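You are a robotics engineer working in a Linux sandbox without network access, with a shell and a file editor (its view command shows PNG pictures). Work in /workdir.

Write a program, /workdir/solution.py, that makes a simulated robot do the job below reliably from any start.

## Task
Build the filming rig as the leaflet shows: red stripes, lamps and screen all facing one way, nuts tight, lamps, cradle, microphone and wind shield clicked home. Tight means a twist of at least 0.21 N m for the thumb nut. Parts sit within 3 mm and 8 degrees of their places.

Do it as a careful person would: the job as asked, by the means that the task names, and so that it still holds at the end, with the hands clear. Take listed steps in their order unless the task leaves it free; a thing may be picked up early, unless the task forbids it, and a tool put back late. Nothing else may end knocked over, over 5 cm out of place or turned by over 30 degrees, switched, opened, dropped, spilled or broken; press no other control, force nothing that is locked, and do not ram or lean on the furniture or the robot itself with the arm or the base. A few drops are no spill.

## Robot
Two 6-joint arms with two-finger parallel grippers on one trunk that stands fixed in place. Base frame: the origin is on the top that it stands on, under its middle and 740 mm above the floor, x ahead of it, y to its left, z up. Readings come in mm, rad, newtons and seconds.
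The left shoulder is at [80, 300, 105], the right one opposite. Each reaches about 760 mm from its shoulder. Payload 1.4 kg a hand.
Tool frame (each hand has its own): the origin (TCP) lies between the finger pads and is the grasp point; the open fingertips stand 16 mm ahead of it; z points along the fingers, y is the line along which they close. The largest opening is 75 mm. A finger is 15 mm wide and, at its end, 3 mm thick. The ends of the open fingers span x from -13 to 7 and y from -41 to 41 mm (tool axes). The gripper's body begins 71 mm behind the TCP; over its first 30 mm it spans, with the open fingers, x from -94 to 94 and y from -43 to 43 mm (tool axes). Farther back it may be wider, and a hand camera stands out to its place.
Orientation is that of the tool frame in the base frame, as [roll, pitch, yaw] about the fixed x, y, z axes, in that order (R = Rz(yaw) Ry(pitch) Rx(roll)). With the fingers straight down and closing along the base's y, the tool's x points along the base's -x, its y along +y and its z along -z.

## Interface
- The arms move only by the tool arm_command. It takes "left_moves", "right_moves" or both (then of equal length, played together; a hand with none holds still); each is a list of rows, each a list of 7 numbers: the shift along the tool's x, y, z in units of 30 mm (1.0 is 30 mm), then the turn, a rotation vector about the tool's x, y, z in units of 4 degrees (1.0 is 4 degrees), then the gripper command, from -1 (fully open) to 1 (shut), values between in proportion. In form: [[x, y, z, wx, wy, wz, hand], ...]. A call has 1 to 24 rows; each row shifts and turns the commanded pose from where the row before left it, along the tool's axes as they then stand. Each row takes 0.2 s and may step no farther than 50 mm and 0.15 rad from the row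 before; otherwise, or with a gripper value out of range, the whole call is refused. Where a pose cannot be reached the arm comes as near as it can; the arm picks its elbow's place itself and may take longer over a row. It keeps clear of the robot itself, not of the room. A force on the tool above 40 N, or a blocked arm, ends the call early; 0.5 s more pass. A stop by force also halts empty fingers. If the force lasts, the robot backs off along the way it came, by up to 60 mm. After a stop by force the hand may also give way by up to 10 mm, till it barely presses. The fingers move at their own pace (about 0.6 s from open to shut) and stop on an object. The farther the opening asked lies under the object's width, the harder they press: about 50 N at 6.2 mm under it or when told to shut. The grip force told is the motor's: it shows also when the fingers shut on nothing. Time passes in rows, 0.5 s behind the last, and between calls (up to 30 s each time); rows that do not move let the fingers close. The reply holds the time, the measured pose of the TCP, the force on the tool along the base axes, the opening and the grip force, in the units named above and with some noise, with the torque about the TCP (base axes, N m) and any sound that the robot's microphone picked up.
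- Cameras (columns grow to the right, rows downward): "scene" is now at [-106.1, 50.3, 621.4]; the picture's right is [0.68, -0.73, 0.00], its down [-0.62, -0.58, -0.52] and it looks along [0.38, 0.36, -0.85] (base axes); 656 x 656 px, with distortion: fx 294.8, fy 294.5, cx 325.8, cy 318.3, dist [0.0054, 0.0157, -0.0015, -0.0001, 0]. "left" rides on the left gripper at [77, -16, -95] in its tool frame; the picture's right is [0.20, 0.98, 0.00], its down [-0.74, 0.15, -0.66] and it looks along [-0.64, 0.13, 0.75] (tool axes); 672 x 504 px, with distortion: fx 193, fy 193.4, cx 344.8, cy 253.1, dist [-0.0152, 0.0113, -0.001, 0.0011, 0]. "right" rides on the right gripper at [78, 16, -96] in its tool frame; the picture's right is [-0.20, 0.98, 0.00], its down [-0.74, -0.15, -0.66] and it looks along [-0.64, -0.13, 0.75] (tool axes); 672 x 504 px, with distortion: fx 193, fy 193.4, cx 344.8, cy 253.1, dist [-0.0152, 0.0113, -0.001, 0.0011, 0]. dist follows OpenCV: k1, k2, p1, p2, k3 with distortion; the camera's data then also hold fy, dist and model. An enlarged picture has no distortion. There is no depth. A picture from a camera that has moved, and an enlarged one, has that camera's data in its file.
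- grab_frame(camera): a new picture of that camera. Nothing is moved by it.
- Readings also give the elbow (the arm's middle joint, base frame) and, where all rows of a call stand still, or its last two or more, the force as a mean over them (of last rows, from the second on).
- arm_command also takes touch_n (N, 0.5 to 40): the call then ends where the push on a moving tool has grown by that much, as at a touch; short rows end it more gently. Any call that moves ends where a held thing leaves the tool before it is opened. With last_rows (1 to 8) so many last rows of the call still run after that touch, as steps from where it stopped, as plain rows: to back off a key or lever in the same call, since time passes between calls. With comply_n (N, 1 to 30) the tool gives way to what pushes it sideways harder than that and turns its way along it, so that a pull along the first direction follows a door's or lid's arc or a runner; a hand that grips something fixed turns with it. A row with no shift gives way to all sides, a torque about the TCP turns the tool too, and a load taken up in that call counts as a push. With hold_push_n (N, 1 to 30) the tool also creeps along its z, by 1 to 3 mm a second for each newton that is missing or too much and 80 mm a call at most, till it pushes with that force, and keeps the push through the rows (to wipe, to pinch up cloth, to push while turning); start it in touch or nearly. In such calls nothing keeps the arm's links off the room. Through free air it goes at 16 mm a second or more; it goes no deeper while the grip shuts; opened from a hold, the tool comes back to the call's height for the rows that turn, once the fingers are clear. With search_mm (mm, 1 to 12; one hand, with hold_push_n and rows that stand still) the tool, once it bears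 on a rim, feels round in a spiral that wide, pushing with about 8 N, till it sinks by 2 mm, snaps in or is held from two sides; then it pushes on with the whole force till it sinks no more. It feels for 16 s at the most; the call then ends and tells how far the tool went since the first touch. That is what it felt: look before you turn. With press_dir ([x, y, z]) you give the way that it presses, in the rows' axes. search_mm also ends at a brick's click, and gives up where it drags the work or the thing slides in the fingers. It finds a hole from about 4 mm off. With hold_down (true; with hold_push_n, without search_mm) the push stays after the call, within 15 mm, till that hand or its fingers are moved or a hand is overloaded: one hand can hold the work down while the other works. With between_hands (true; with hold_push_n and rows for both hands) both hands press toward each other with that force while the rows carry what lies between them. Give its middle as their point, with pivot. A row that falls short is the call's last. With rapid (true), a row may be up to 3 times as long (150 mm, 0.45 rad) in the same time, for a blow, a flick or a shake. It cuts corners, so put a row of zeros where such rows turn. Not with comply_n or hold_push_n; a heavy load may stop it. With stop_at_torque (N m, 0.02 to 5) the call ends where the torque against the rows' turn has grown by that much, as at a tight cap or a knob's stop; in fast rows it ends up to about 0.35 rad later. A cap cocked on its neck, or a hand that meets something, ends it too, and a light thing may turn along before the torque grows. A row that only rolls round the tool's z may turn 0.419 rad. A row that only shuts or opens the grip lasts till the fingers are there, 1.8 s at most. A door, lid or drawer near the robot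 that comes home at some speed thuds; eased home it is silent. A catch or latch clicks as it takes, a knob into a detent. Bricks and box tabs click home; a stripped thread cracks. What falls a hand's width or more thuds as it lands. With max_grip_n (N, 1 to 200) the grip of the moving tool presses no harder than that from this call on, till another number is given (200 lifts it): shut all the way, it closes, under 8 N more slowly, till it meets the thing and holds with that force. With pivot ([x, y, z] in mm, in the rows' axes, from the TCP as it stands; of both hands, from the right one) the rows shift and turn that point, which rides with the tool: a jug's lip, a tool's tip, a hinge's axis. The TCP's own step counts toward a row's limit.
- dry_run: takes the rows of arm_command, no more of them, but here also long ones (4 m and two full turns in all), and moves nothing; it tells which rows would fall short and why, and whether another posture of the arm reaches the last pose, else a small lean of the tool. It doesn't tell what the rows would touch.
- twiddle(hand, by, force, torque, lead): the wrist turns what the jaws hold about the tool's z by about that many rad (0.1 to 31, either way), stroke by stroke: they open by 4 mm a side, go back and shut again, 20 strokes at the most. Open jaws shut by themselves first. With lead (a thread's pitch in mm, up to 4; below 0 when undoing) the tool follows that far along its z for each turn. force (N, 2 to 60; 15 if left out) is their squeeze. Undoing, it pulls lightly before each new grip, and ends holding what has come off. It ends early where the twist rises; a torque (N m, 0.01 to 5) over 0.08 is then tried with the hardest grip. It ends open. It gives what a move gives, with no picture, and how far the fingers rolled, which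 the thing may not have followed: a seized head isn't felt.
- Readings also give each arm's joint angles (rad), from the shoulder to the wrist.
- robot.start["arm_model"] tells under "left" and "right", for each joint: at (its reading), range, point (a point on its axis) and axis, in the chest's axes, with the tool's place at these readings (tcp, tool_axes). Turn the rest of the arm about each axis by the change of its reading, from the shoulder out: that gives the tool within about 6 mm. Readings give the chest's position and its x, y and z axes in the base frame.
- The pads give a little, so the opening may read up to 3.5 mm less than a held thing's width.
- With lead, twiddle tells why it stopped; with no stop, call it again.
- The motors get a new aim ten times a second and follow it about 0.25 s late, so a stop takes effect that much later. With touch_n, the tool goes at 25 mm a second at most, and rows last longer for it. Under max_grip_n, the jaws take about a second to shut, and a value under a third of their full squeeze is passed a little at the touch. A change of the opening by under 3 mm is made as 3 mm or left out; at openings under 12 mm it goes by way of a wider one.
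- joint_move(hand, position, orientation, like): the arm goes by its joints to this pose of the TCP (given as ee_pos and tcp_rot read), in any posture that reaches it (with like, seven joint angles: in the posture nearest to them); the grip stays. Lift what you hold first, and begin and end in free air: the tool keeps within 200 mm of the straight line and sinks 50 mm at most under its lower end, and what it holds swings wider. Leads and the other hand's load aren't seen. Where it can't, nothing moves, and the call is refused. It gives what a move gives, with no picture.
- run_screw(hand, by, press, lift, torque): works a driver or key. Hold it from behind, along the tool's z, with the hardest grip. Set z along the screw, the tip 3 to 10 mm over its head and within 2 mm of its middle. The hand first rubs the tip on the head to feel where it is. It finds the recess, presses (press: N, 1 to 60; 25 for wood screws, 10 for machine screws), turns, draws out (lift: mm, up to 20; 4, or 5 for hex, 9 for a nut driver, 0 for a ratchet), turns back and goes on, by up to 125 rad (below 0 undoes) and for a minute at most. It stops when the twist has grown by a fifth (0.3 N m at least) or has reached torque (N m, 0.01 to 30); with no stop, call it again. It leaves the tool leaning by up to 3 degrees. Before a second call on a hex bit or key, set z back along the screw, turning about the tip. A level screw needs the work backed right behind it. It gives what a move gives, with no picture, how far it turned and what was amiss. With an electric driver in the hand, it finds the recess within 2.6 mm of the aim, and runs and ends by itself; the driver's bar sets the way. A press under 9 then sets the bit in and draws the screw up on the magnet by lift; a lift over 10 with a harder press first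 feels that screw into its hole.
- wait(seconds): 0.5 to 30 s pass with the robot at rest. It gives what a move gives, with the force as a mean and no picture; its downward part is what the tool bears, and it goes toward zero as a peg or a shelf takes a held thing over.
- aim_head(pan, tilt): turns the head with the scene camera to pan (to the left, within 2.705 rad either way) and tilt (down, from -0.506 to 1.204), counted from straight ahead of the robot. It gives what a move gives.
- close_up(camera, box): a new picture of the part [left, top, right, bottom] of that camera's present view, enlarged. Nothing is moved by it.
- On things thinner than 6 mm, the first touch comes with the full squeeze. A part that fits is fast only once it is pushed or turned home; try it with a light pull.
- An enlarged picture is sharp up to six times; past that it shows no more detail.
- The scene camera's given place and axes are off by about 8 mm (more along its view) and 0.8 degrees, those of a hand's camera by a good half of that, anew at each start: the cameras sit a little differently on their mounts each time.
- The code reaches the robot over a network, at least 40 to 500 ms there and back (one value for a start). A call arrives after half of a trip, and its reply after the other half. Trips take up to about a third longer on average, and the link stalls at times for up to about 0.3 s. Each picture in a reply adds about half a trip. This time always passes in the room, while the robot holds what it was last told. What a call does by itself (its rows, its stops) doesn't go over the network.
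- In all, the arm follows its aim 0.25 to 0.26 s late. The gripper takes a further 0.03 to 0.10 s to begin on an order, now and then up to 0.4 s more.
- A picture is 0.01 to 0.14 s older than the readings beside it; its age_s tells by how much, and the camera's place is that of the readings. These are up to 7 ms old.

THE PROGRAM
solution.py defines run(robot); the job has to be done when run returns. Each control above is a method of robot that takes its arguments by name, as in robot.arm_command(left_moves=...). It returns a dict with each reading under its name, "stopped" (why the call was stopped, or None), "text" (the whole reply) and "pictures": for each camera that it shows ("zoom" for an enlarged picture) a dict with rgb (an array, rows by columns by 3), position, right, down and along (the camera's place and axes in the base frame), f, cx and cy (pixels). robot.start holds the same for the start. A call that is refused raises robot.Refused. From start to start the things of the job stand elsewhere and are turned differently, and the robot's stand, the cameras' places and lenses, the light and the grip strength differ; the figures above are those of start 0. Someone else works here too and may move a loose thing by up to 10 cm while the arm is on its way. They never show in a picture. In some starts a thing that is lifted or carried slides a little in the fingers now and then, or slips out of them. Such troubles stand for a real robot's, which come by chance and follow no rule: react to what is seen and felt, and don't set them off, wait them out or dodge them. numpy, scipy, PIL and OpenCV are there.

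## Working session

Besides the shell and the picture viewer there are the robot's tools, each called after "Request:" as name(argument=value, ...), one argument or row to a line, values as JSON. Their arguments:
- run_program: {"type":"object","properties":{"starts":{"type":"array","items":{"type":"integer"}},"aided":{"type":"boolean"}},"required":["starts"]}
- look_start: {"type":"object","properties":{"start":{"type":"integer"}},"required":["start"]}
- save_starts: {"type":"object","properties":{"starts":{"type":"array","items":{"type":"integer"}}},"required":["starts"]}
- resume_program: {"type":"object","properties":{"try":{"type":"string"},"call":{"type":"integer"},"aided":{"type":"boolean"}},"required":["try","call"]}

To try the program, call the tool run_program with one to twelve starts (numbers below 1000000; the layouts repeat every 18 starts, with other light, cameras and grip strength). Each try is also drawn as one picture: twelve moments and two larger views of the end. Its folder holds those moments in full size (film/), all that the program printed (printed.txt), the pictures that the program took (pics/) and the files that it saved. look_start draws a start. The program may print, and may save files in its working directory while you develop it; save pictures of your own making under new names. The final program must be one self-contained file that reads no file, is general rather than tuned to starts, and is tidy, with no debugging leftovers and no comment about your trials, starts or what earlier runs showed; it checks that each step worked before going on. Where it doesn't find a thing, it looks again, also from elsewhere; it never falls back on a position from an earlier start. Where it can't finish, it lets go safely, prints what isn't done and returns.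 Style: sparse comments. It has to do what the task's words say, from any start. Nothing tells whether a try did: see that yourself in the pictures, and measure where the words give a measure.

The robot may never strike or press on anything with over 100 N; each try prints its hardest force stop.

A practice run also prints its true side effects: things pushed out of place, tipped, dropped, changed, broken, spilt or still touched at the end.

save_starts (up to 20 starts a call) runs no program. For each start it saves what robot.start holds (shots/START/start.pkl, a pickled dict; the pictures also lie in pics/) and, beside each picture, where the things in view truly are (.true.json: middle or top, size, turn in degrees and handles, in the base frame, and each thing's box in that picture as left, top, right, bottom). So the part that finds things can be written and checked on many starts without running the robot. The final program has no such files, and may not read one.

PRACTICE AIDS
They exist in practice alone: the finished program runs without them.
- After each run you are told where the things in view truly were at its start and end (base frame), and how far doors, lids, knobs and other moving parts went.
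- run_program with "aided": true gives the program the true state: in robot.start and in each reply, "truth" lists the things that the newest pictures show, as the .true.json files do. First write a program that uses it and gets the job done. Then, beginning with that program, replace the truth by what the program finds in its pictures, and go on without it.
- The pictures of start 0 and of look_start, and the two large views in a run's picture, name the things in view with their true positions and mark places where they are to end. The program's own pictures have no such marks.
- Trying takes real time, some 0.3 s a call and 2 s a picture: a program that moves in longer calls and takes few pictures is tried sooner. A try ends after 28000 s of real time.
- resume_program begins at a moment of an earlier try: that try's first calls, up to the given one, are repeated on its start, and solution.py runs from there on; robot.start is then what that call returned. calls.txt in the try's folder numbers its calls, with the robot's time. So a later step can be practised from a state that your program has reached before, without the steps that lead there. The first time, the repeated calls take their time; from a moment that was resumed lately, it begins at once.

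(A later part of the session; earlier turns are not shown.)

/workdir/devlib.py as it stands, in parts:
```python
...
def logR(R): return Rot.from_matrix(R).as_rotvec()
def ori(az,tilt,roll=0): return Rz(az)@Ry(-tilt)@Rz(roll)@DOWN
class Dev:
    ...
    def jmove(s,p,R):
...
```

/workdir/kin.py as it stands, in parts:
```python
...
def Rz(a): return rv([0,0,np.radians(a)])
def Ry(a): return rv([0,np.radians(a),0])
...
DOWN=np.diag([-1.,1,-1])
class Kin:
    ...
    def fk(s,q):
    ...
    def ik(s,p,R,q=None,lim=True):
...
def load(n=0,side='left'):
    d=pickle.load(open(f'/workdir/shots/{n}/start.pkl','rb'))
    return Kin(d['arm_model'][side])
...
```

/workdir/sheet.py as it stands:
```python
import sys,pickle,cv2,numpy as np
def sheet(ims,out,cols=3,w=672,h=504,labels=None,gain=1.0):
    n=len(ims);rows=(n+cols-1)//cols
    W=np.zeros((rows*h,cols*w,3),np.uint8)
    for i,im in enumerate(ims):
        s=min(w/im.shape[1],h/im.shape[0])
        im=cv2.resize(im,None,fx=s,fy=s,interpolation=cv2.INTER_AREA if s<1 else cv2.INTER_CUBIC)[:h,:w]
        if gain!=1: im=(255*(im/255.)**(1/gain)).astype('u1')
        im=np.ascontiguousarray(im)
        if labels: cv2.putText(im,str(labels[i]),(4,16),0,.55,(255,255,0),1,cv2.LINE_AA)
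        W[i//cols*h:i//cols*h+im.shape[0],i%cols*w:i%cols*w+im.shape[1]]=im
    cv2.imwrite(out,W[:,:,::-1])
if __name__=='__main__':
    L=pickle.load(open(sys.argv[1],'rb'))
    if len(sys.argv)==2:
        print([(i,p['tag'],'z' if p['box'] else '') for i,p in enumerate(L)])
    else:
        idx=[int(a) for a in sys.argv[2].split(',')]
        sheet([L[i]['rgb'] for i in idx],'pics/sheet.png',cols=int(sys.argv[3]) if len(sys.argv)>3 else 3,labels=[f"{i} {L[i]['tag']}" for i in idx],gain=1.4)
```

View /workdir/pics/sheet.png

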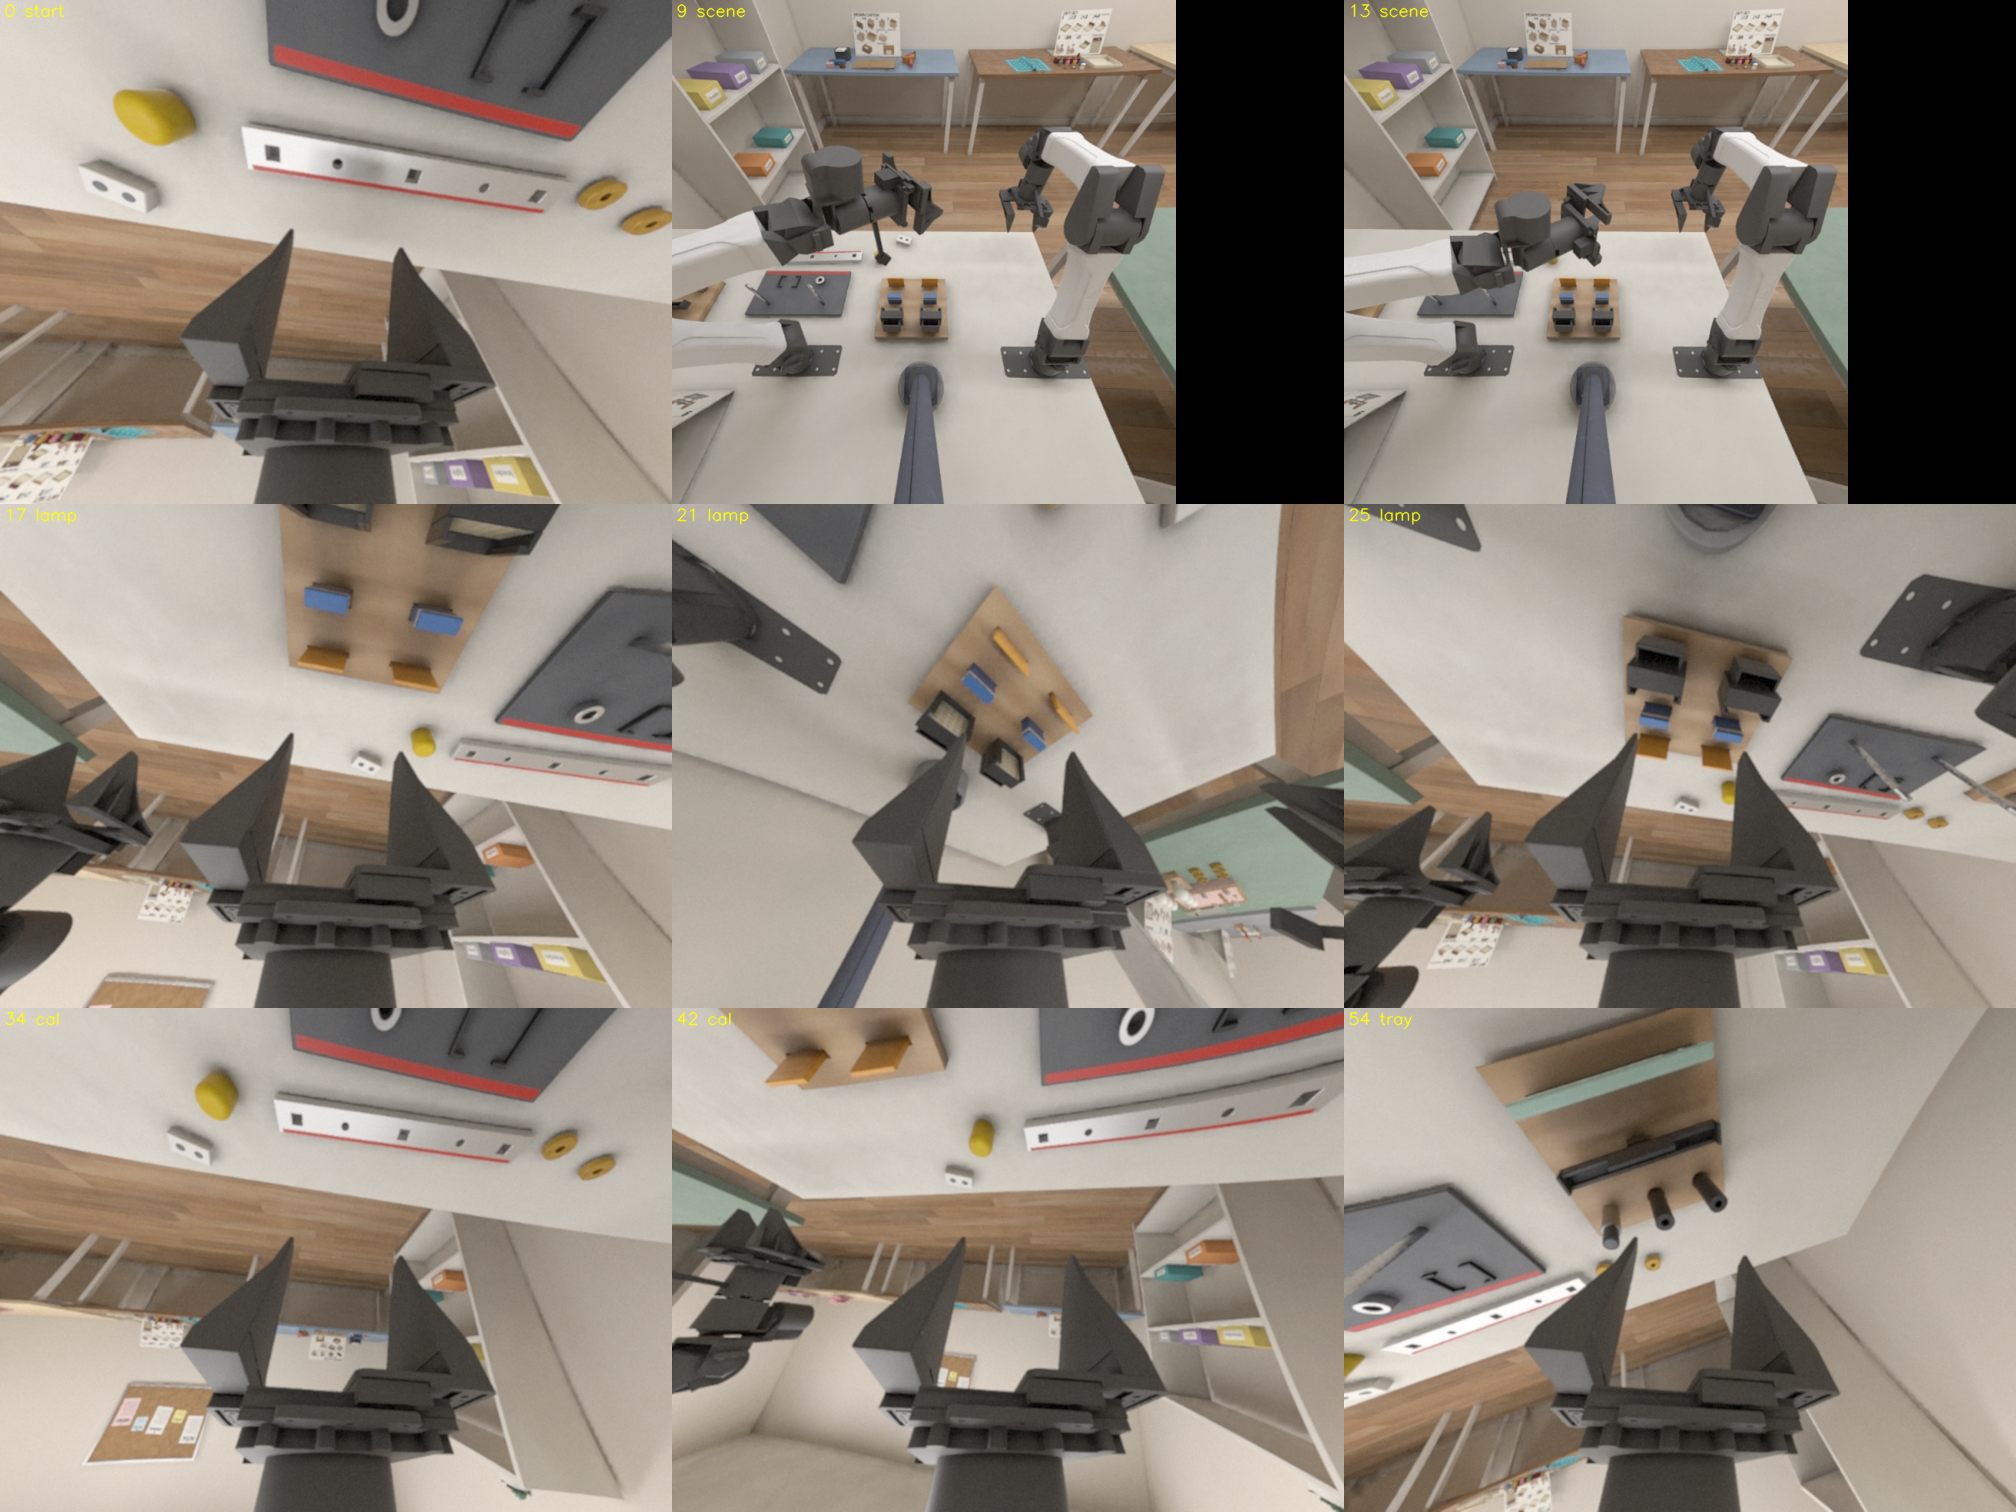

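```bash
cd /workdir; python3 - <<'E'
import pickle,numpy as np
np.set_printoptions(precision=4,suppress=True,linewidth=170)
d=pickle.load(open('shots/4/start.pkl','rb'))
for k,v in d.items():
    if k not in('pictures','text','arm_model'): print(k,v)
for k,v in d['arm_model']['left'].items(): print(k,v)
print({k:v for k,v in d['pictures']['left'].items() if k!='rgb'})
E
cat > solution.py <<'E'
import sys,pickle
sys.path.insert(0,'/workdir')
from devlib import *
def run(robot):
    D=Dev(robot); rng=np.random.default_rng(0); out=[]
    D.jmove([330,300,200],ori(0,20))
    while len(out)<260:
        r=rng.uniform(110,200);z=rng.uniform(30,270);t=rng.uniform(-10,50);a=rng.uniform(-100,100)*rng.uniform(0,1)
        R=Rz(a)@Ry(-t)@DOWN;p=np.array([60+r,300,z])
        q,e,m=D.K.ik(p,R,[0,.2,1.4,1.3,1.57,0])
        if e>.1 or m.min()<0.03: continue
        row=list(D.cR.T@(p-D.cp)/30)+list(logR(D.cR.T@R)/np.radians(4))+[-1]
        try: res=robot.dry_run(left_moves=[row]); txt=res['text']
        except robot.Refused as ex: txt='REF '+str(ex); res={}
        out.append((p,R,q,t,a,txt))
        if len(out)<4: print({k:v for k,v in res.items() if k!='pictures'})
    pickle.dump(out,open('dry.pkl','wb'))
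E
```

```text
stopped None
time_s 0.0
left_ee_pos [394.5, 296.2, 112.8]
left_tcp_rot [-3.137, -0.035, -3.14]
left_force [0.2, 0.0, -0.9]
left_torque [-0.05, 0.04, 0.02]
left_finger_gap 75.0
left_grasp_force 0.0
left_joint angles [0.007, 0.449, 0.0, 1.328, 1.4, 1.566, 0.009]
left_elbow [194.1, 299.1, 342.9]
right_ee_pos [398.5, -296.8, 119.3]
right_tcp_rot [3.138, -0.032, 3.138]
right_force [0.4, -0.5, -0.4]
right_torque [0.0, -0.03, 0.0]
right_finger_gap 75.0
right_grasp_force 0.1
right_joint angles [0.007, 0.464, 0.0, 1.279, 1.429, 1.567, 0.009]
right_elbow [197.9, -298.9, 340.8]
chest position [-0.1, 0.0, 105.1]
chest axes [[1.0, 0.0, 0.0], [0.0, 1.0, 0.0], [0.0, 0.0, 1.0]]
head pan, tilt [0.546, 1.051]
at [0.00698, 0.44785, 0.0, 1.32907, 1.39888, 1.56504, 0.00855]
range [[-2.58309, 3.01942], [-1.53589, 2.05949], [0.0, 0.0], [0.03491, 3.05433], [-1.53589, 1.53589], [0.03491, 3.10669], [-2.05949, 2.05949]]
point [[60.0, 300.0, -40.9], [80.0, 299.8, 0.0], [80.0, 299.8, 0.0], [194.3, 299.0, 238.0], [446.4, 297.3, 246.6], [483.4, 297.0, 171.3], [442.7, 297.1, 137.3]]
axis [[0.0, 0.0, -1.0], [0.007, 1.0, 0.0], [0.0, 0.0, 0.0], [0.007, 1.0, 0.0], [0.007, 1.0, 0.0], [0.9994, -0.007, -0.0342], [0.0342, 0.0054, 0.9994]]
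slides [False, False, False, False, False, False, False]
tcp [394.2, 296.3, 7.9]
tool_axes [[-0.9994, -0.0016, 0.0343], [-0.0018, 1.0, -0.0054], [-0.0342, -0.0054, -0.9994]]
{'position': array([320. , 280.2, 211.8]), 'right': array([-0.2047,  0.9789,  0.0013]), 'down': array([0.7597, 0.1581, 0.6307]), 'along': array([ 0.6172,  0.1301, -0.776 ]), 'f': 193.0, 'cx': 344.8, 'cy': 253.1, 'fy': 193.4, 'dist': array([-0.0152,  0.0113, -0.001 ,  0.0011,  0.    ]), 'model': 'radial', 'age_s': 0.038}
```

Request:
run_program(
  starts=[4],
  aided=true,
)

```text
start 4: the program ran to its end; ended at 40 s after 261 calls; force stops 0; side effects: none; picture: runs/010_start4/film.png
truly, at the start (base frame, mm): rig base middle [240.0, 350.0, 61.0], turned 90.0 degrees; cross bar middle [363.0, 356.0, 7.0], turned 93.0 degrees; spacer tube middle [238.0, 681.0, 44.0], turned 92.0 degrees; battery pack middle [205.0, -23.0, 31.0], turned 90.0 degrees; warm filter middle [255.0, -23.0, 35.0], turned 90.0 degrees; spacer tube middle [235.0, 743.0, 44.0], turned 92.0 degrees; battery pack middle [205.0, 73.0, 31.0], turned 90.0 degrees; warm filter middle [255.0, 73.0, 35.0], turned 90.0 degrees; smartphone middle [123.0, 677.0, 40.0], turned 92.0 degrees; shutter remote middle [437.0, 62.0, 9.0], turned 70.0 degrees; thumb nut middle [345.0, 557.0, 8.0], turned 108.0 degrees; video lamp middle [141.0, -22.0, 44.0], turned 90.0 degrees; thumb nut middle [363.0, 637.0, 8.0], turned 112.0 degrees; video lamp middle [141.0, 74.0, 44.0], turned 90.0 degrees; phone cradle middle [178.0, 679.0, 45.0], turned 92.0 degrees; stick microphone middle [240.0, 619.0, 49.0], turned 92.0 degrees
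truly, at the end (base frame, mm): rig base middle [240.0, 350.0, 61.0], turned 90.0 degrees; cross bar middle [363.0, 356.0, 7.0], turned 93.0 degrees; battery pack middle [205.0, -23.0, 31.0], turned 90.0 degrees; warm filter middle [255.0, -23.0, 35.0], turned 90.0 degrees; battery pack middle [205.0, 73.0, 31.0], turned 90.0 degrees; warm filter middle [255.0, 73.0, 35.0], turned 90.0 degrees; smartphone middle [123.0, 677.0, 40.0], turned 92.0 degrees; shutter remote middle [437.0, 62.0, 9.0], turned 70.0 degrees; thumb nut middle [345.0, 557.0, 8.0], turned 108.0 degrees; video lamp middle [141.0, -22.0, 44.0], turned 90.0 degrees; thumb nut middle [363.0, 637.0, 8.0], turned 112.0 degrees; video lamp middle [141.0, 74.0, 44.0], turned 90.0 degrees; wind shield middle [359.0, 134.0, 20.0], turned 77.0 degrees; lamp holder middle [195.0, 25.0, 10.0], turned 90.0 degrees
79.0, 45.0], 'size': [156.0, 20.0, 74.0], 'yaw': 92.0, 'tilt': 0, 'foot_top_z': [8.0, 82.0]}, {'name': 'stick microphone', 'centre': [240.0, 619.0, 49.0], 'size': [22.0, 22.0, 81.0], 'yaw': 92.0, 'tilt': 0, 'foot_top_z': [8.0, 89.0]}]}
{'stopped': None, 'text': 'every row is in reach', 'every row is in reach': '', 'truth': [{'name': 'rig base', 'centre': [240.0, 350.0, 61.0], 'size': [260.0, 140.0, 122.0], 'yaw': 90.0, 'tilt': 0, 'foot_top_z': [0.0, 122.0]}, {'name': 'cross bar', 'centre': [363.0, 356.0, 7.0], 'size': [320.0, 36.0, 14.0], 'yaw': 93.0, 'tilt': 0, 'foot_top_z': [0.0, 14.0]}, {'name': 'spacer tube', 'centre': [238.0, 681.0, 44.0], 'size': [22.0, 22.0, 80.0], 'yaw': 92.0, 'tilt': 0, 'foot_top_z': [4.0, 84.0]}, {'name': 'battery pack', 'centre': [205.0, -23.0, 31.0], 'size': [36.0, 12.0, 54.0], 'yaw': 90.0, 'tilt': 0, 'foot_top_z': [4.0, 58.0]}, {'name': 'warm filter', 'centre': [255.0,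 -23.0, 35.0], 'size': [46.0, 4.0, 62.0], 'yaw': 90.0, 'tilt': 0, 'foot_top_z': [4.0, 66.0]}, {'name': 'spacer tube', 'centre': [235.0, 743.0, 44.0], 'size': [22.0, 22.0, 80.0], 'yaw': 92.0, 'tilt': 0, 'foot_top_z': [4.0, 84.0]}, {'name': 'battery pack', 'centre': [205.0, 73.0, 31.0], 'size': [36.0, 12.0, 54.0], 'yaw': 90.0, 'tilt': 0, 'foot_top_z': [4.0, 58.0]}, {'name': 'warm filter', 'centre': [255.0, 73.0, 35.0], 'size': [46.0, 4.0, 62.0], 'yaw': 90.0, 'tilt': 0, 'foot_top_z': [4.0, 66.0]}, {'name': 'smartphone', 'centre': [123.0, 677.0, 40.0], 'size': [147.0, 9.0, 71.0], 'yaw': 92.0, 'tilt': 0, 'foot_top_z': [4.0, 75.0]}, {'name': 'shutter remote', 'centre': [437.0, 62.0, 9.0], 'size': [50.0, 30.0, 18.0], 'yaw': 70.0, 'tilt': 0, 'foot_top_z': [0.0, 18.0]}, {'name': 'thumb nut', 'centre': [345.0, 557.0, 8.0], 'size': [30.0, 30.0, 15.0], 'yaw': 108.0, 'tilt': 0, 'foot_top_z': [0.0, 15.0]}, {'name': 'video lamp', 'centre': [141.0, -22.0, 44.0], 'size': [54.0, 44.0, 72.0], 'yaw': 90.0, 'tilt': 0, 'foot_top_z': [8.0, 80.0]}, {'name': 'thumb nut', 'centre': [363.0, 637.0, 8.0], 'size': [30.0, 30.0, 15.0], 'yaw': 112.0, 'tilt': 0, 'foot_top_z': [0.0, 15.0]}, {'name': 'video lamp', 'centre': [141.0, 74.0, 44.0], 'size': [54.0, 44.0, 72.0], 'yaw': 90.0, 'tilt': 0, 'foot_top_z': [8.0, 80.0]}, {'name': 'phone cradle', 'centre': [178.0, 679.0, 45.0], 'size': [156.0, 20.0, 74.0], 'yaw': 92.0, 'tilt': 0, 'foot_top_z': [8.0, 82.0]}, {'name': 'stick microphone', 'centre': [240.0, 619.0, 49.0], 'size': [22.0, 22.0, 81.0], 'yaw': 92.0, 'tilt': 0, 'foot_top_z': [8.0, 89.0]}]}
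```

```bash
cd /workdir; cat > t9.py <<'E'
from kin import *
import re,collections
np.set_printoptions(precision=2,suppress=True,linewidth=170)
O=pickle.load(open('runs/010_start4/dry.pkl','rb'));K=load(4)
print(collections.Counter(re.sub(r'[\d.]+','#',o[-1]) for o in O).most_common(8))
def seg(p,a,b):
    t=np.clip((p-a)@(b-a)/((b-a)@(b-a)),0,1);return np.linalg.norm(p-a-t*(b-a))
rows=[]
for p,R,q,t,a,txt in O:
    P=K.fk(q)[3];c=p+R@[78,-16,-95]
    rows.append((seg(c,P[1],P[2]),seg(c,np.array([60,300,0.]),np.array([60,300,105.])),seg(c,P[2],P[3]),p[0]-60,p[2],t,a,*c,q[1],q[2],'every row' in txt))
rows=np.array(rows);d=rows[:,:2].min(1);print(rows[np.argsort(d)][:45].round(1))
print(rows[(rows[:,-1]==0)&(d>np.sort(d)[44])].round(1))
E
python3 t9.py
```

```text
[('every row is in reach', 189), ("left hand would fall short: row # (row #: the arm would meet the robot's body; short by # mm and # rad; no clear posture reaches the last pose from here; it does with the tool turned by [-#, #, -#] rad about the base axes)", 33), ("left hand would fall short: row # (row #: the arm would meet the robot's body; short by # mm and # rad; no clear posture reaches the last pose from here; it does with the tool turned by [#, #, #] rad about the base axes)", 14), ("left hand would fall short: row # (row #: the arm would meet the robot's body; short by # mm and # rad; no clear posture reaches the last pose from here; it does with the tool turned by [-#, #, #] rad about the base axes)", 12), ("left hand would fall short: row # (row #: the arm would meet the robot's body; short by # mm and # rad; no clear posture reaches the last pose from here)", 10), ("left hand would fall short: row # (row #: the arm would meet the robot's body; short by # mm and # rad; no clear posture reaches the last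 pose from here; it does with the tool turned by [#, -#, #] rad about the base axes)", 1), ("left hand would fall short: row # (row #: the arm would meet the robot's body; short by # mm and # rad; no clear posture reaches the last pose from here; it does with the tool turned by [#, #, -#] rad about the base axes)", 1)]
[[  2.8  10.6 172.2 120.5  89.4  38.4  -8.6  59.4 302.1 115.4  -1.2   2.6   0. ]
 [ 47.3   3.3 178.2 118.9  39.4  40.   -6.9  57.  298.6  62.   -1.3   2.8   0. ]
 [  4.2  21.6 181.4 121.9  31.1  14.5  -7.   81.3 296.2 103.5  -0.7   2.6   0. ]
 [  8.4  21.3 180.7 129.5  48.   23.1  -4.2  79.7 291.9 104.9  -0.8   2.6   0. ]
 [ 16.9   9.2 178.7 116.   40.   23.2  -4.7  65.9 293.   96.6  -0.9   2.7   0. ]
 [  9.4  25.  179.9 139.5  72.1  30.5  -9.1  83.  302.4 114.4  -0.9   2.6   0. ]
 [ 13.   21.2 182.5 132.   44.7  26.1  -3.7  79.3 291.3  95.7  -0.9   2.7   0. ]
 [ 17.5  29.9 169.5 112.8  77.8  24.7 -15.2  61.9 313.6 131.6  -0.9   2.5   0. ]
 [ 18.1  21.3 182.4 121.7  92.2  42.2 -17.2  60.8 320.6 110.2  -1.2   2.6   0. ]
 [ 20.9  30.1 170.3 111.5  69.6  22.4   1.8  63.8 280.6 127.7  -0.9   2.6   0. ]
 [ 63.1  21.5 184.  141.7  39.7  49.   -2.2  78.3 288.7  43.3  -1.5   2.9   0. ]
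 [ 21.9  39.1 183.4 144.6  55.6  22.8 -15.8  95.6 314.1 112.9  -0.7   2.6   0. ]
 [ 22.   41.  182.9 145.2  47.7  18.6  -6.1  99.9 295.1 112.9  -0.7   2.6   0. ]
 [ 30.1  23.  185.9 138.8  37.1  32.1  -3.8  81.5 291.8  76.3  -1.    2.7   0. ]
 [ 23.1  33.3 177.7 139.9  89.   33.5  -0.7  82.2 285.5 125.1  -1.    2.5   0. ]
 [ 62.2  23.9 191.3 141.8  32.9  45.8 -14.1  79.1 314.3  43.2  -1.3   2.9   0. ]
 [ 24.5  42.9 186.2 162.1  77.3  38.5  -2.2 101.4 288.6 103.2  -1.    2.6   0. ]
 [ 24.9  43.6 168.8 119.9  71.6  14.6 -11.7  79.3 304.4 143.9  -0.7   2.5   0. ]
 [ 26.1  35.9 175.5 140.3 111.8  39.5  -8.7  78.7 302.4 135.6  -1.1   2.5   0. ]
 [ 27.7  41.5 186.5 140.6  30.1  19.    2.   96.6 280.3  94.6  -0.7   2.6   0. ]
 [ 28.9  31.4 185.  132.1  39.8  27.6   4.   80.4 276.1  87.9  -0.9   2.7   0. ]
 [ 30.6  36.  191.3 129.4  62.7  37.7 -23.7  73.2 333.5  90.2  -1.1   2.7   0. ]
 [ 32.5  42.9 173.8 117.6  71.1  19.7 -23.7  74.6 327.7 134.3  -0.8   2.5   0. ]
 [ 33.4  46.2 170.2 116.6  89.1  24.5 -21.   67.9 324.6 143.3  -0.9   2.5   0. ]
 [ 34.   52.5 189.4 162.8  57.7  30.2 -18.  108.3 320.5 100.6  -0.8   2.6   0. ]
 [ 34.6  48.3 188.6 170.5  77.9  46.5  -2.8 107.2 290.1  86.6  -1.1   2.7   0. ]
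 [ 34.7  43.  197.7 111.8  86.7  42.2 -28.   56.9 342.9 104.6  -1.    2.6   0. ]
 [ 35.1  44.7 174.9 140.1 127.3  42.2 -10.9  77.7 307.3 145.4  -1.1   2.4   0. ]
 [ 35.9  43.1 185.  129.   50.2  26.4  11.   82.  263.  100.7  -0.9   2.6   0. ]
 [ 36.7  52.  165.1 125.4 124.   35.2  -7.2  65.8 298.9 156.7  -1.    2.4   0. ]
 [ 38.2  45.3 178.8 141.  133.3  48.    3.2  79.3 277.1 139.   -1.2   2.5   0. ]
 [ 38.8  55.7 171.7 131.1  71.8  13.3   0.5  93.5 283.1 146.2  -0.6   2.4   0. ]
 [ 40.   45.5 178.1 125.  124.9  44.6   7.1  65.7 269.  137.8  -1.2   2.5   0. ]
 [ 42.3  48.2 188.2 120.   38.1  21.7 -32.1  80.4 343.7  97.5  -0.8   2.7   0. ]
 [ 42.8  62.6 189.2 179.3  59.6  30.9  -9.6 122.5 303.6 101.1  -0.7   2.6   0. ]
 [ 43.9  61.  185.1 155.4  50.5  16.9 -22.  114.6 323.6 118.6  -0.6   2.5   0. ]
 [ 44.5  50.7 179.3 123.3  97.4  33.8  12.3  71.7 259.3 132.9  -1.    2.5   0. ]
 [ 45.2  61.3 162.7 123.5 138.1  37.8  -2.8  63.  289.9 165.4  -1.1   2.4   0. ]
 [ 45.6  48.7 190.9 157.7  54.5  41.6   6.4  98.9 270.6  73.8  -1.1   2.8   0. ]
 [ 46.1  64.7 171.6 143.5  80.7  14.6 -12.1 103.  305.2 153.1  -0.6   2.4   0. ]
 [ 46.6  65.7 168.  139.2  96.9  19.1  -4.8  93.4 292.9 161.2  -0.7   2.4   0. ]
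 [ 47.3  63.5 185.  173.1 100.5  36.1   1.3 114.6 281.2 131.4  -0.9   2.5   0. ]
 [ 48.4  51.7 186.7 112.5  59.8  30.2  18.1  68.  249.  102.6  -1.    2.6   0. ]
 [ 48.6  83.9 155.5 113.7  75.2  -4.6 -22.8 102.8 312.5 176.1  -0.4   2.3   0. ]
 [ 49.4  64.5 198.1 144.1 110.7  46.5  18.3  92.7 246.4 119.6  -1.1   2.5   0. ]]
[[ 57.9  73.7 175.2 161.4 107.2  25.7 -12.7 109.2 308.9 159.1  -0.7   2.4   0. ]
 [ 62.5  81.6 199.2 180.8  87.4  42.6 -29.7 127.2 346.4 104.6  -0.8   2.6   0. ]
 [ 66.3  72.4 191.6 191.9  40.3  39.4 -14.  131.1 313.7  64.3  -0.8   2.7   0. ]
 [ 52.5  65.3 193.4 138.8  75.   30.4 -35.2  95.3 353.4 117.6  -0.8   2.5   0. ]
 [ 57.5  74.9 189.1 181.9 107.3  37.8 -19.9 123.8 325.8 134.6  -0.8   2.5   0. ]
 [ 67.   81.1 199.7 172.6  76.9  48.3  18.2 120.9 246.5  81.9  -1.1   2.7   0. ]
 [ 57.9  68.  175.1 144.5 165.8  49.1 -12.1  81.  310.2 168.9  -1.1   2.3   0. ]
 [ 66.2  79.1 190.4 197.3  47.1  36.9  -0.6 137.8 285.3  76.3  -0.8   2.7   0. ]
 [ 58.6  67.3 190.7 185.3  33.5  33.1 -10.1 127.1 304.9  70.5  -0.7   2.7   0. ]
 [ 65.9  73.3 210.  139.   67.2  49.5  24.3  93.6 234.8  69.5  -1.1   2.7   0. ]
 [ 71.3  76.7 193.9 183.3  51.5  44.8  10.8 126.2 261.3  64.1  -1.    2.8   0. ]
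 [ 75.9  88.8 212.2 113.1  62.   40.   36.7  85.8 215.   84.7  -1.    2.6   0. ]
 [ 52.8  68.5 199.6 173.3  79.6  48.  -26.  115.9 339.5  85.2  -1.    2.7   0. ]
 [ 50.   63.6 173.  137.7 119.8  31.7 -19.4  82.7 323.5 159.6  -0.9   2.4   0. ]
 [ 56.8  66.5 179.7 118.  103.2  28.6 -32.5  73.3 347.8 149.4  -0.9   2.4   0. ]
 [ 68.4  65.8 198.2 162.5  54.8  49.8  14.2 107.3 254.3  56.5  -1.2   2.8   0. ]
 [ 50.   91.2 151.1 114.7  83.4  -5.   -8.7 103.6 294.7 184.9  -0.4   2.3   0. ]
 [ 60.9  80.3 180.3 159.6  36.7   2.4  -5.5 136.5 291.9 128.3  -0.2   2.4   0. ]
 [ 61.2  67.7 198.8 162.8  67.9  49.8  15.1 108.3 252.6  69.7  -1.2   2.8   0. ]
 [ 62.1  78.9 187.2 160.3  35.9  10.9 -30.4 130.6 334.  114.4  -0.4   2.5   0. ]
 [ 75.1  76.7 195.5 190.6  50.6  48.1 -21.5 130.5 330.1  55.9  -0.9   2.8   0. ]
 [ 51.5  66.2 196.4 147.5 117.1  46.4  17.4  95.3 248.2 126.2  -1.1   2.5   0. ]
 [108.1 122.5 207.1 117.7  49.7  25.2 -72.6 129.2 401.2 102.4  -0.7   2.5   0. ]
 [ 83.4  84.2 210.  161.5  48.6  48.6 -38.3 115.2 363.6  52.8  -0.8   2.7   0. ]
 [ 56.5  75.2 173.9 149.1  70.1   9.5 -20.6 116.8 317.6 151.   -0.5   2.4   0. ]
 [115.7 132.5 210.  112.8  82.2  32.9 -77.3 131.3 410.7 119.6  -0.6   2.4   0. ]]
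```

```bash
cd /workdir; cat >> t9.py <<'E'
print('----')
# hand corner cloud
cl=np.array([(x,y,z) for x in (78,) for y in (-16,) for z in (-95,)]+[(x,y,z) for x in (-85,-40,0) for y in (-35,35) for z in (-85,)]+[(30,-8,-120),(-44,0,-130),(-44,0,-170)])
R2=[]
for p,R,q,t,a,txt in O:
    P=K.fk(q)[3];C=p+cl@R.T
    du=np.array([seg(c,P[1],P[2]) for c in C]);db=np.array([seg(c,np.array([60,300,0.]),np.array([60,300,105.])) for c in C])
    R2.append((du[0],db[0],du[1:7].min(),db[1:7].min(),du[7],du[8:].min(),p[0]-60,p[2],t,a,C[0][2],'every row' in txt))
R2=np.array(R2);ok=R2[:,-1]==1
d=np.minimum(R2[:,0],R2[:,1]-10)
print('ok, nearest');print(R2[ok][np.argsort(d[ok])[:22]].round(0))
print('bad, farthest');print(R2[~ok][np.argsort(-d[~ok])[:14]].round(0))
print('ok, nearest body');print(R2[ok][np.argsort(R2[ok][:,2])[:8]].round(0))
E
python3 t9.py | sed -n '/----/,$p'
```

```text
----
ok, nearest
[[ 59.  86. 131. 148. 111. 184. 137.  94.   8.  -1. 177.   1.]
 [ 61.  73. 102. 119. 105. 166. 125. 155.  47. -29. 161.   1.]
 [ 63.  78.  88. 104.  83. 144. 153.  86.  38.  23. 112.   1.]
 [ 64.  83.  81.  92.  81. 139. 144. 108.  50.  27. 110.   1.]
 [ 65.  81. 122. 141. 106. 175. 159.  47.  11.  12. 126.   1.]
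 [ 65.  82.  91. 107.  94. 153. 158.  84.  37. -38. 114.   1.]
 [ 66.  79. 114. 129. 106. 173. 141. 103.  23.  14. 160.   1.]
 [ 67.  85. 141. 159. 119. 194. 170.  80.  14.  -9. 154.   1.]
 [ 67.  86. 133. 146. 120. 192. 135. 161.  38. -15. 188.   1.]
 [ 67.  80.  86. 102.  93. 151. 111.  69.   8.  26. 153.   1.]
 [ 68.  86. 145. 164. 117. 191. 175.  50.  11.   2. 128.   1.]
 [ 68. 105. 124. 143. 114. 183. 117. 121.  10.   9. 202.   1.]
 [ 68.  82. 132. 145. 118. 189. 173. 135.  40. -22. 158.   1.]
 [ 68.  86. 135. 154. 114. 186. 161.  37.   4.   8. 125.   1.]
 [ 68.  95. 139. 158. 118. 191. 145.  62.  -3.   3. 162.   1.]
 [ 68.  85. 148. 163. 117. 192. 197. 140.  47.  -6. 148.   1.]
 [ 69.  81. 131. 143. 119. 190. 156. 154.  43. -22. 170.   1.]
 [ 69. 126. 128. 154. 118. 186. 111. 118.  -5.   8. 219.   1.]
 [ 70.  80. 112. 123. 108. 172. 121. 140.  37.  15. 169.   1.]
 [ 70. 106. 143. 164. 123. 196. 142.  74.  -7.  -2. 178.   1.]
 [ 70.  86.  98. 117. 105. 166. 133.  53.   1. -41. 147.   1.]
 [ 71.  80.  73.  92.  83. 135. 120.  38.  11.  32. 117.   1.]]
bad, farthest
[[116. 132.  75.  92. 120. 136. 113.  82.  33. -77. 120.   0.]
 [108. 123.  61.  80. 103. 124. 118.  50.  25. -73. 102.   0.]
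 [ 76.  89.  40.  53.  65. 104. 113.  62.  40.  37.  85.   0.]
 [ 83.  84.  73.  91.  74. 115. 161.  49.  49. -38.  53.   0.]
 [ 67.  81.  90. 106.  69. 129. 173.  77.  48.  18.  82.   0.]
 [ 71.  77. 102. 120.  67. 125. 183.  52.  45.  11.  64.   0.]
 [ 75.  77. 101. 119.  72. 126. 191.  51.  48. -22.  56.   0.]
 [ 66.  79. 131. 150.  84. 152. 197.  47.  37.  -1.  76.   0.]
 [ 66.  73.  56.  68.  51. 101. 139.  67.  50.  24.  70.   0.]
 [ 63.  82. 105. 122.  93. 158. 181.  87.  43. -30. 105.   0.]
 [ 66.  72. 114. 133.  76. 139. 192.  40.  39. -14.  64.   0.]
 [ 62.  79. 112. 131. 103. 170. 160.  36.  11. -30. 114.   0.]
 [ 61.  80. 138. 157. 113. 188. 160.  37.   2.  -5. 128.   0.]
 [ 58.  74. 129. 144. 111. 185. 161. 107.  26. -13. 159.   0.]]
ok, nearest body
[[ 71.  80.  73.  92.  83. 135. 120.  38.  11.  32. 117.   1.]
 [ 89. 100.  76.  93.  78. 121. 163.  59.  46.  30.  69.   1.]
 [ 87. 104.  76.  90.  96. 141. 138.  95.  42.  39. 114.   1.]
 [ 64.  83.  81.  92.  81. 139. 144. 108.  50.  27. 110.   1.]
 [ 74.  88.  83. 103.  90. 143. 144.  32.  17. -46. 100.   1.]
 [100. 119.  84. 101. 112. 145. 143.  93.  47. -60. 101.   1.]
 [ 67.  80.  86. 102.  93. 151. 111.  69.   8.  26. 153.   1.]
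 [105. 116.  86. 101. 116. 156. 124.  84.  17.  46. 152.   1.]]
```

```bash
cd /workdir; grep -ho '"name": "wind shield"[^}]*' shots/*/pics/*.true.json | head -3; grep -ho '"name": "[a-z ]*"' shots/*/pics/*.true.json | sort | uniq -c
python3 - <<'E'
import pickle,numpy as np
P,S=pickle.load(open('bundle.pkl','rb'))
for k,v in P.items(): print(k,{a:round(float(b),1) for a,b in v.items()})
E
python3 sheet.py runs/009_start4/log.pkl 18,19,22,23,26,48,52,56,60
```

```text
    108 "name": "battery pack"
     54 "name": "cross bar"
     54 "name": "phone cradle"
     54 "name": "rig base"
     54 "name": "shutter remote"
     54 "name": "smartphone"
    108 "name": "spacer tube"
     54 "name": "stick microphone"
    108 "name": "thumb nut"
    108 "name": "video lamp"
    108 "name": "warm filter"
base {'hx': 69.8, 'hy': 129.7, 'top': 11.4, 's0': 58.7, 's1': 67.2, 'sy': 125.2, 'sz': 1.4, 'ro': 11.9, 'ri': 6.3, 'zs': 25.7, 'sx': 30.0, 'syy': -50.0, 'px': -40.2, 'py': 75.0, 'pr': 3.9, 'bx': 29.5, 'by': 44.8, 'bix': 17.2, 'biy': 27.3, 'bw': 2.3, 'bz': 17.2, 'bl': 13.2}
bar {'hx': 17.6, 'hy': 159.8, 's0': 12.9, 's1': 17.5, 'sy': 155.2, 'sq': 6.4, 'sqy': 134.9, 'r': 4.4, 'ry': 75.0}
trayL {'hx': 85.1, 'hy': 95.2, 'top': 19.5}
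trayR {'hx': 84.8, 'hy': 94.8, 'top': 19.8}
tube {'r': 10.8, 'ri': 4.4}
mic {'r': 10.7, 'rh': 8.9, 'zs': 58.1, 'top': 79.4}
phone {'hx': 4.1, 'hy': 73.2, 'top': 70.1}
battery {'hx': 5.8, 'hy': 17.7, 'top': 54.0, 'b0': 42.9, 'b1': 49.0}
filter {'hx': 1.6, 'hy': 22.8, 'top': 62.0}
lamp {'x0': -9.9, 'x1': 9.5, 'hy': 26.8, 'z0': 22.3, 'top': 71.7, 'px': -26.0, 'py': 21.3, 'pz': 61.9, 'pw': 2.8, 'fx': 17.9, 'fw': 3.1, 'fz': 71.8, 'lip': 20.5, 'lx': 14.9}
cradle {'n': 9.8, 'nz': 35.1, 'hx': 8.7, 'hy': 77.8, 'ix': 5.3, 'iy': 74.9, 'z0': 36.7, 'zw': 47.0, 'zb': 52.1, 'ze': 57.9, 'zp': 74.1, 'yp': 29.9}
nut {'r': 14.5, 'z0': 5.8, 'top': 14.8, 'ri': 3.9}
remote {'hx': 14.4, 'hy': 24.5, 'top': 17.9, 'by': 11.0, 'br': 5.3}
```

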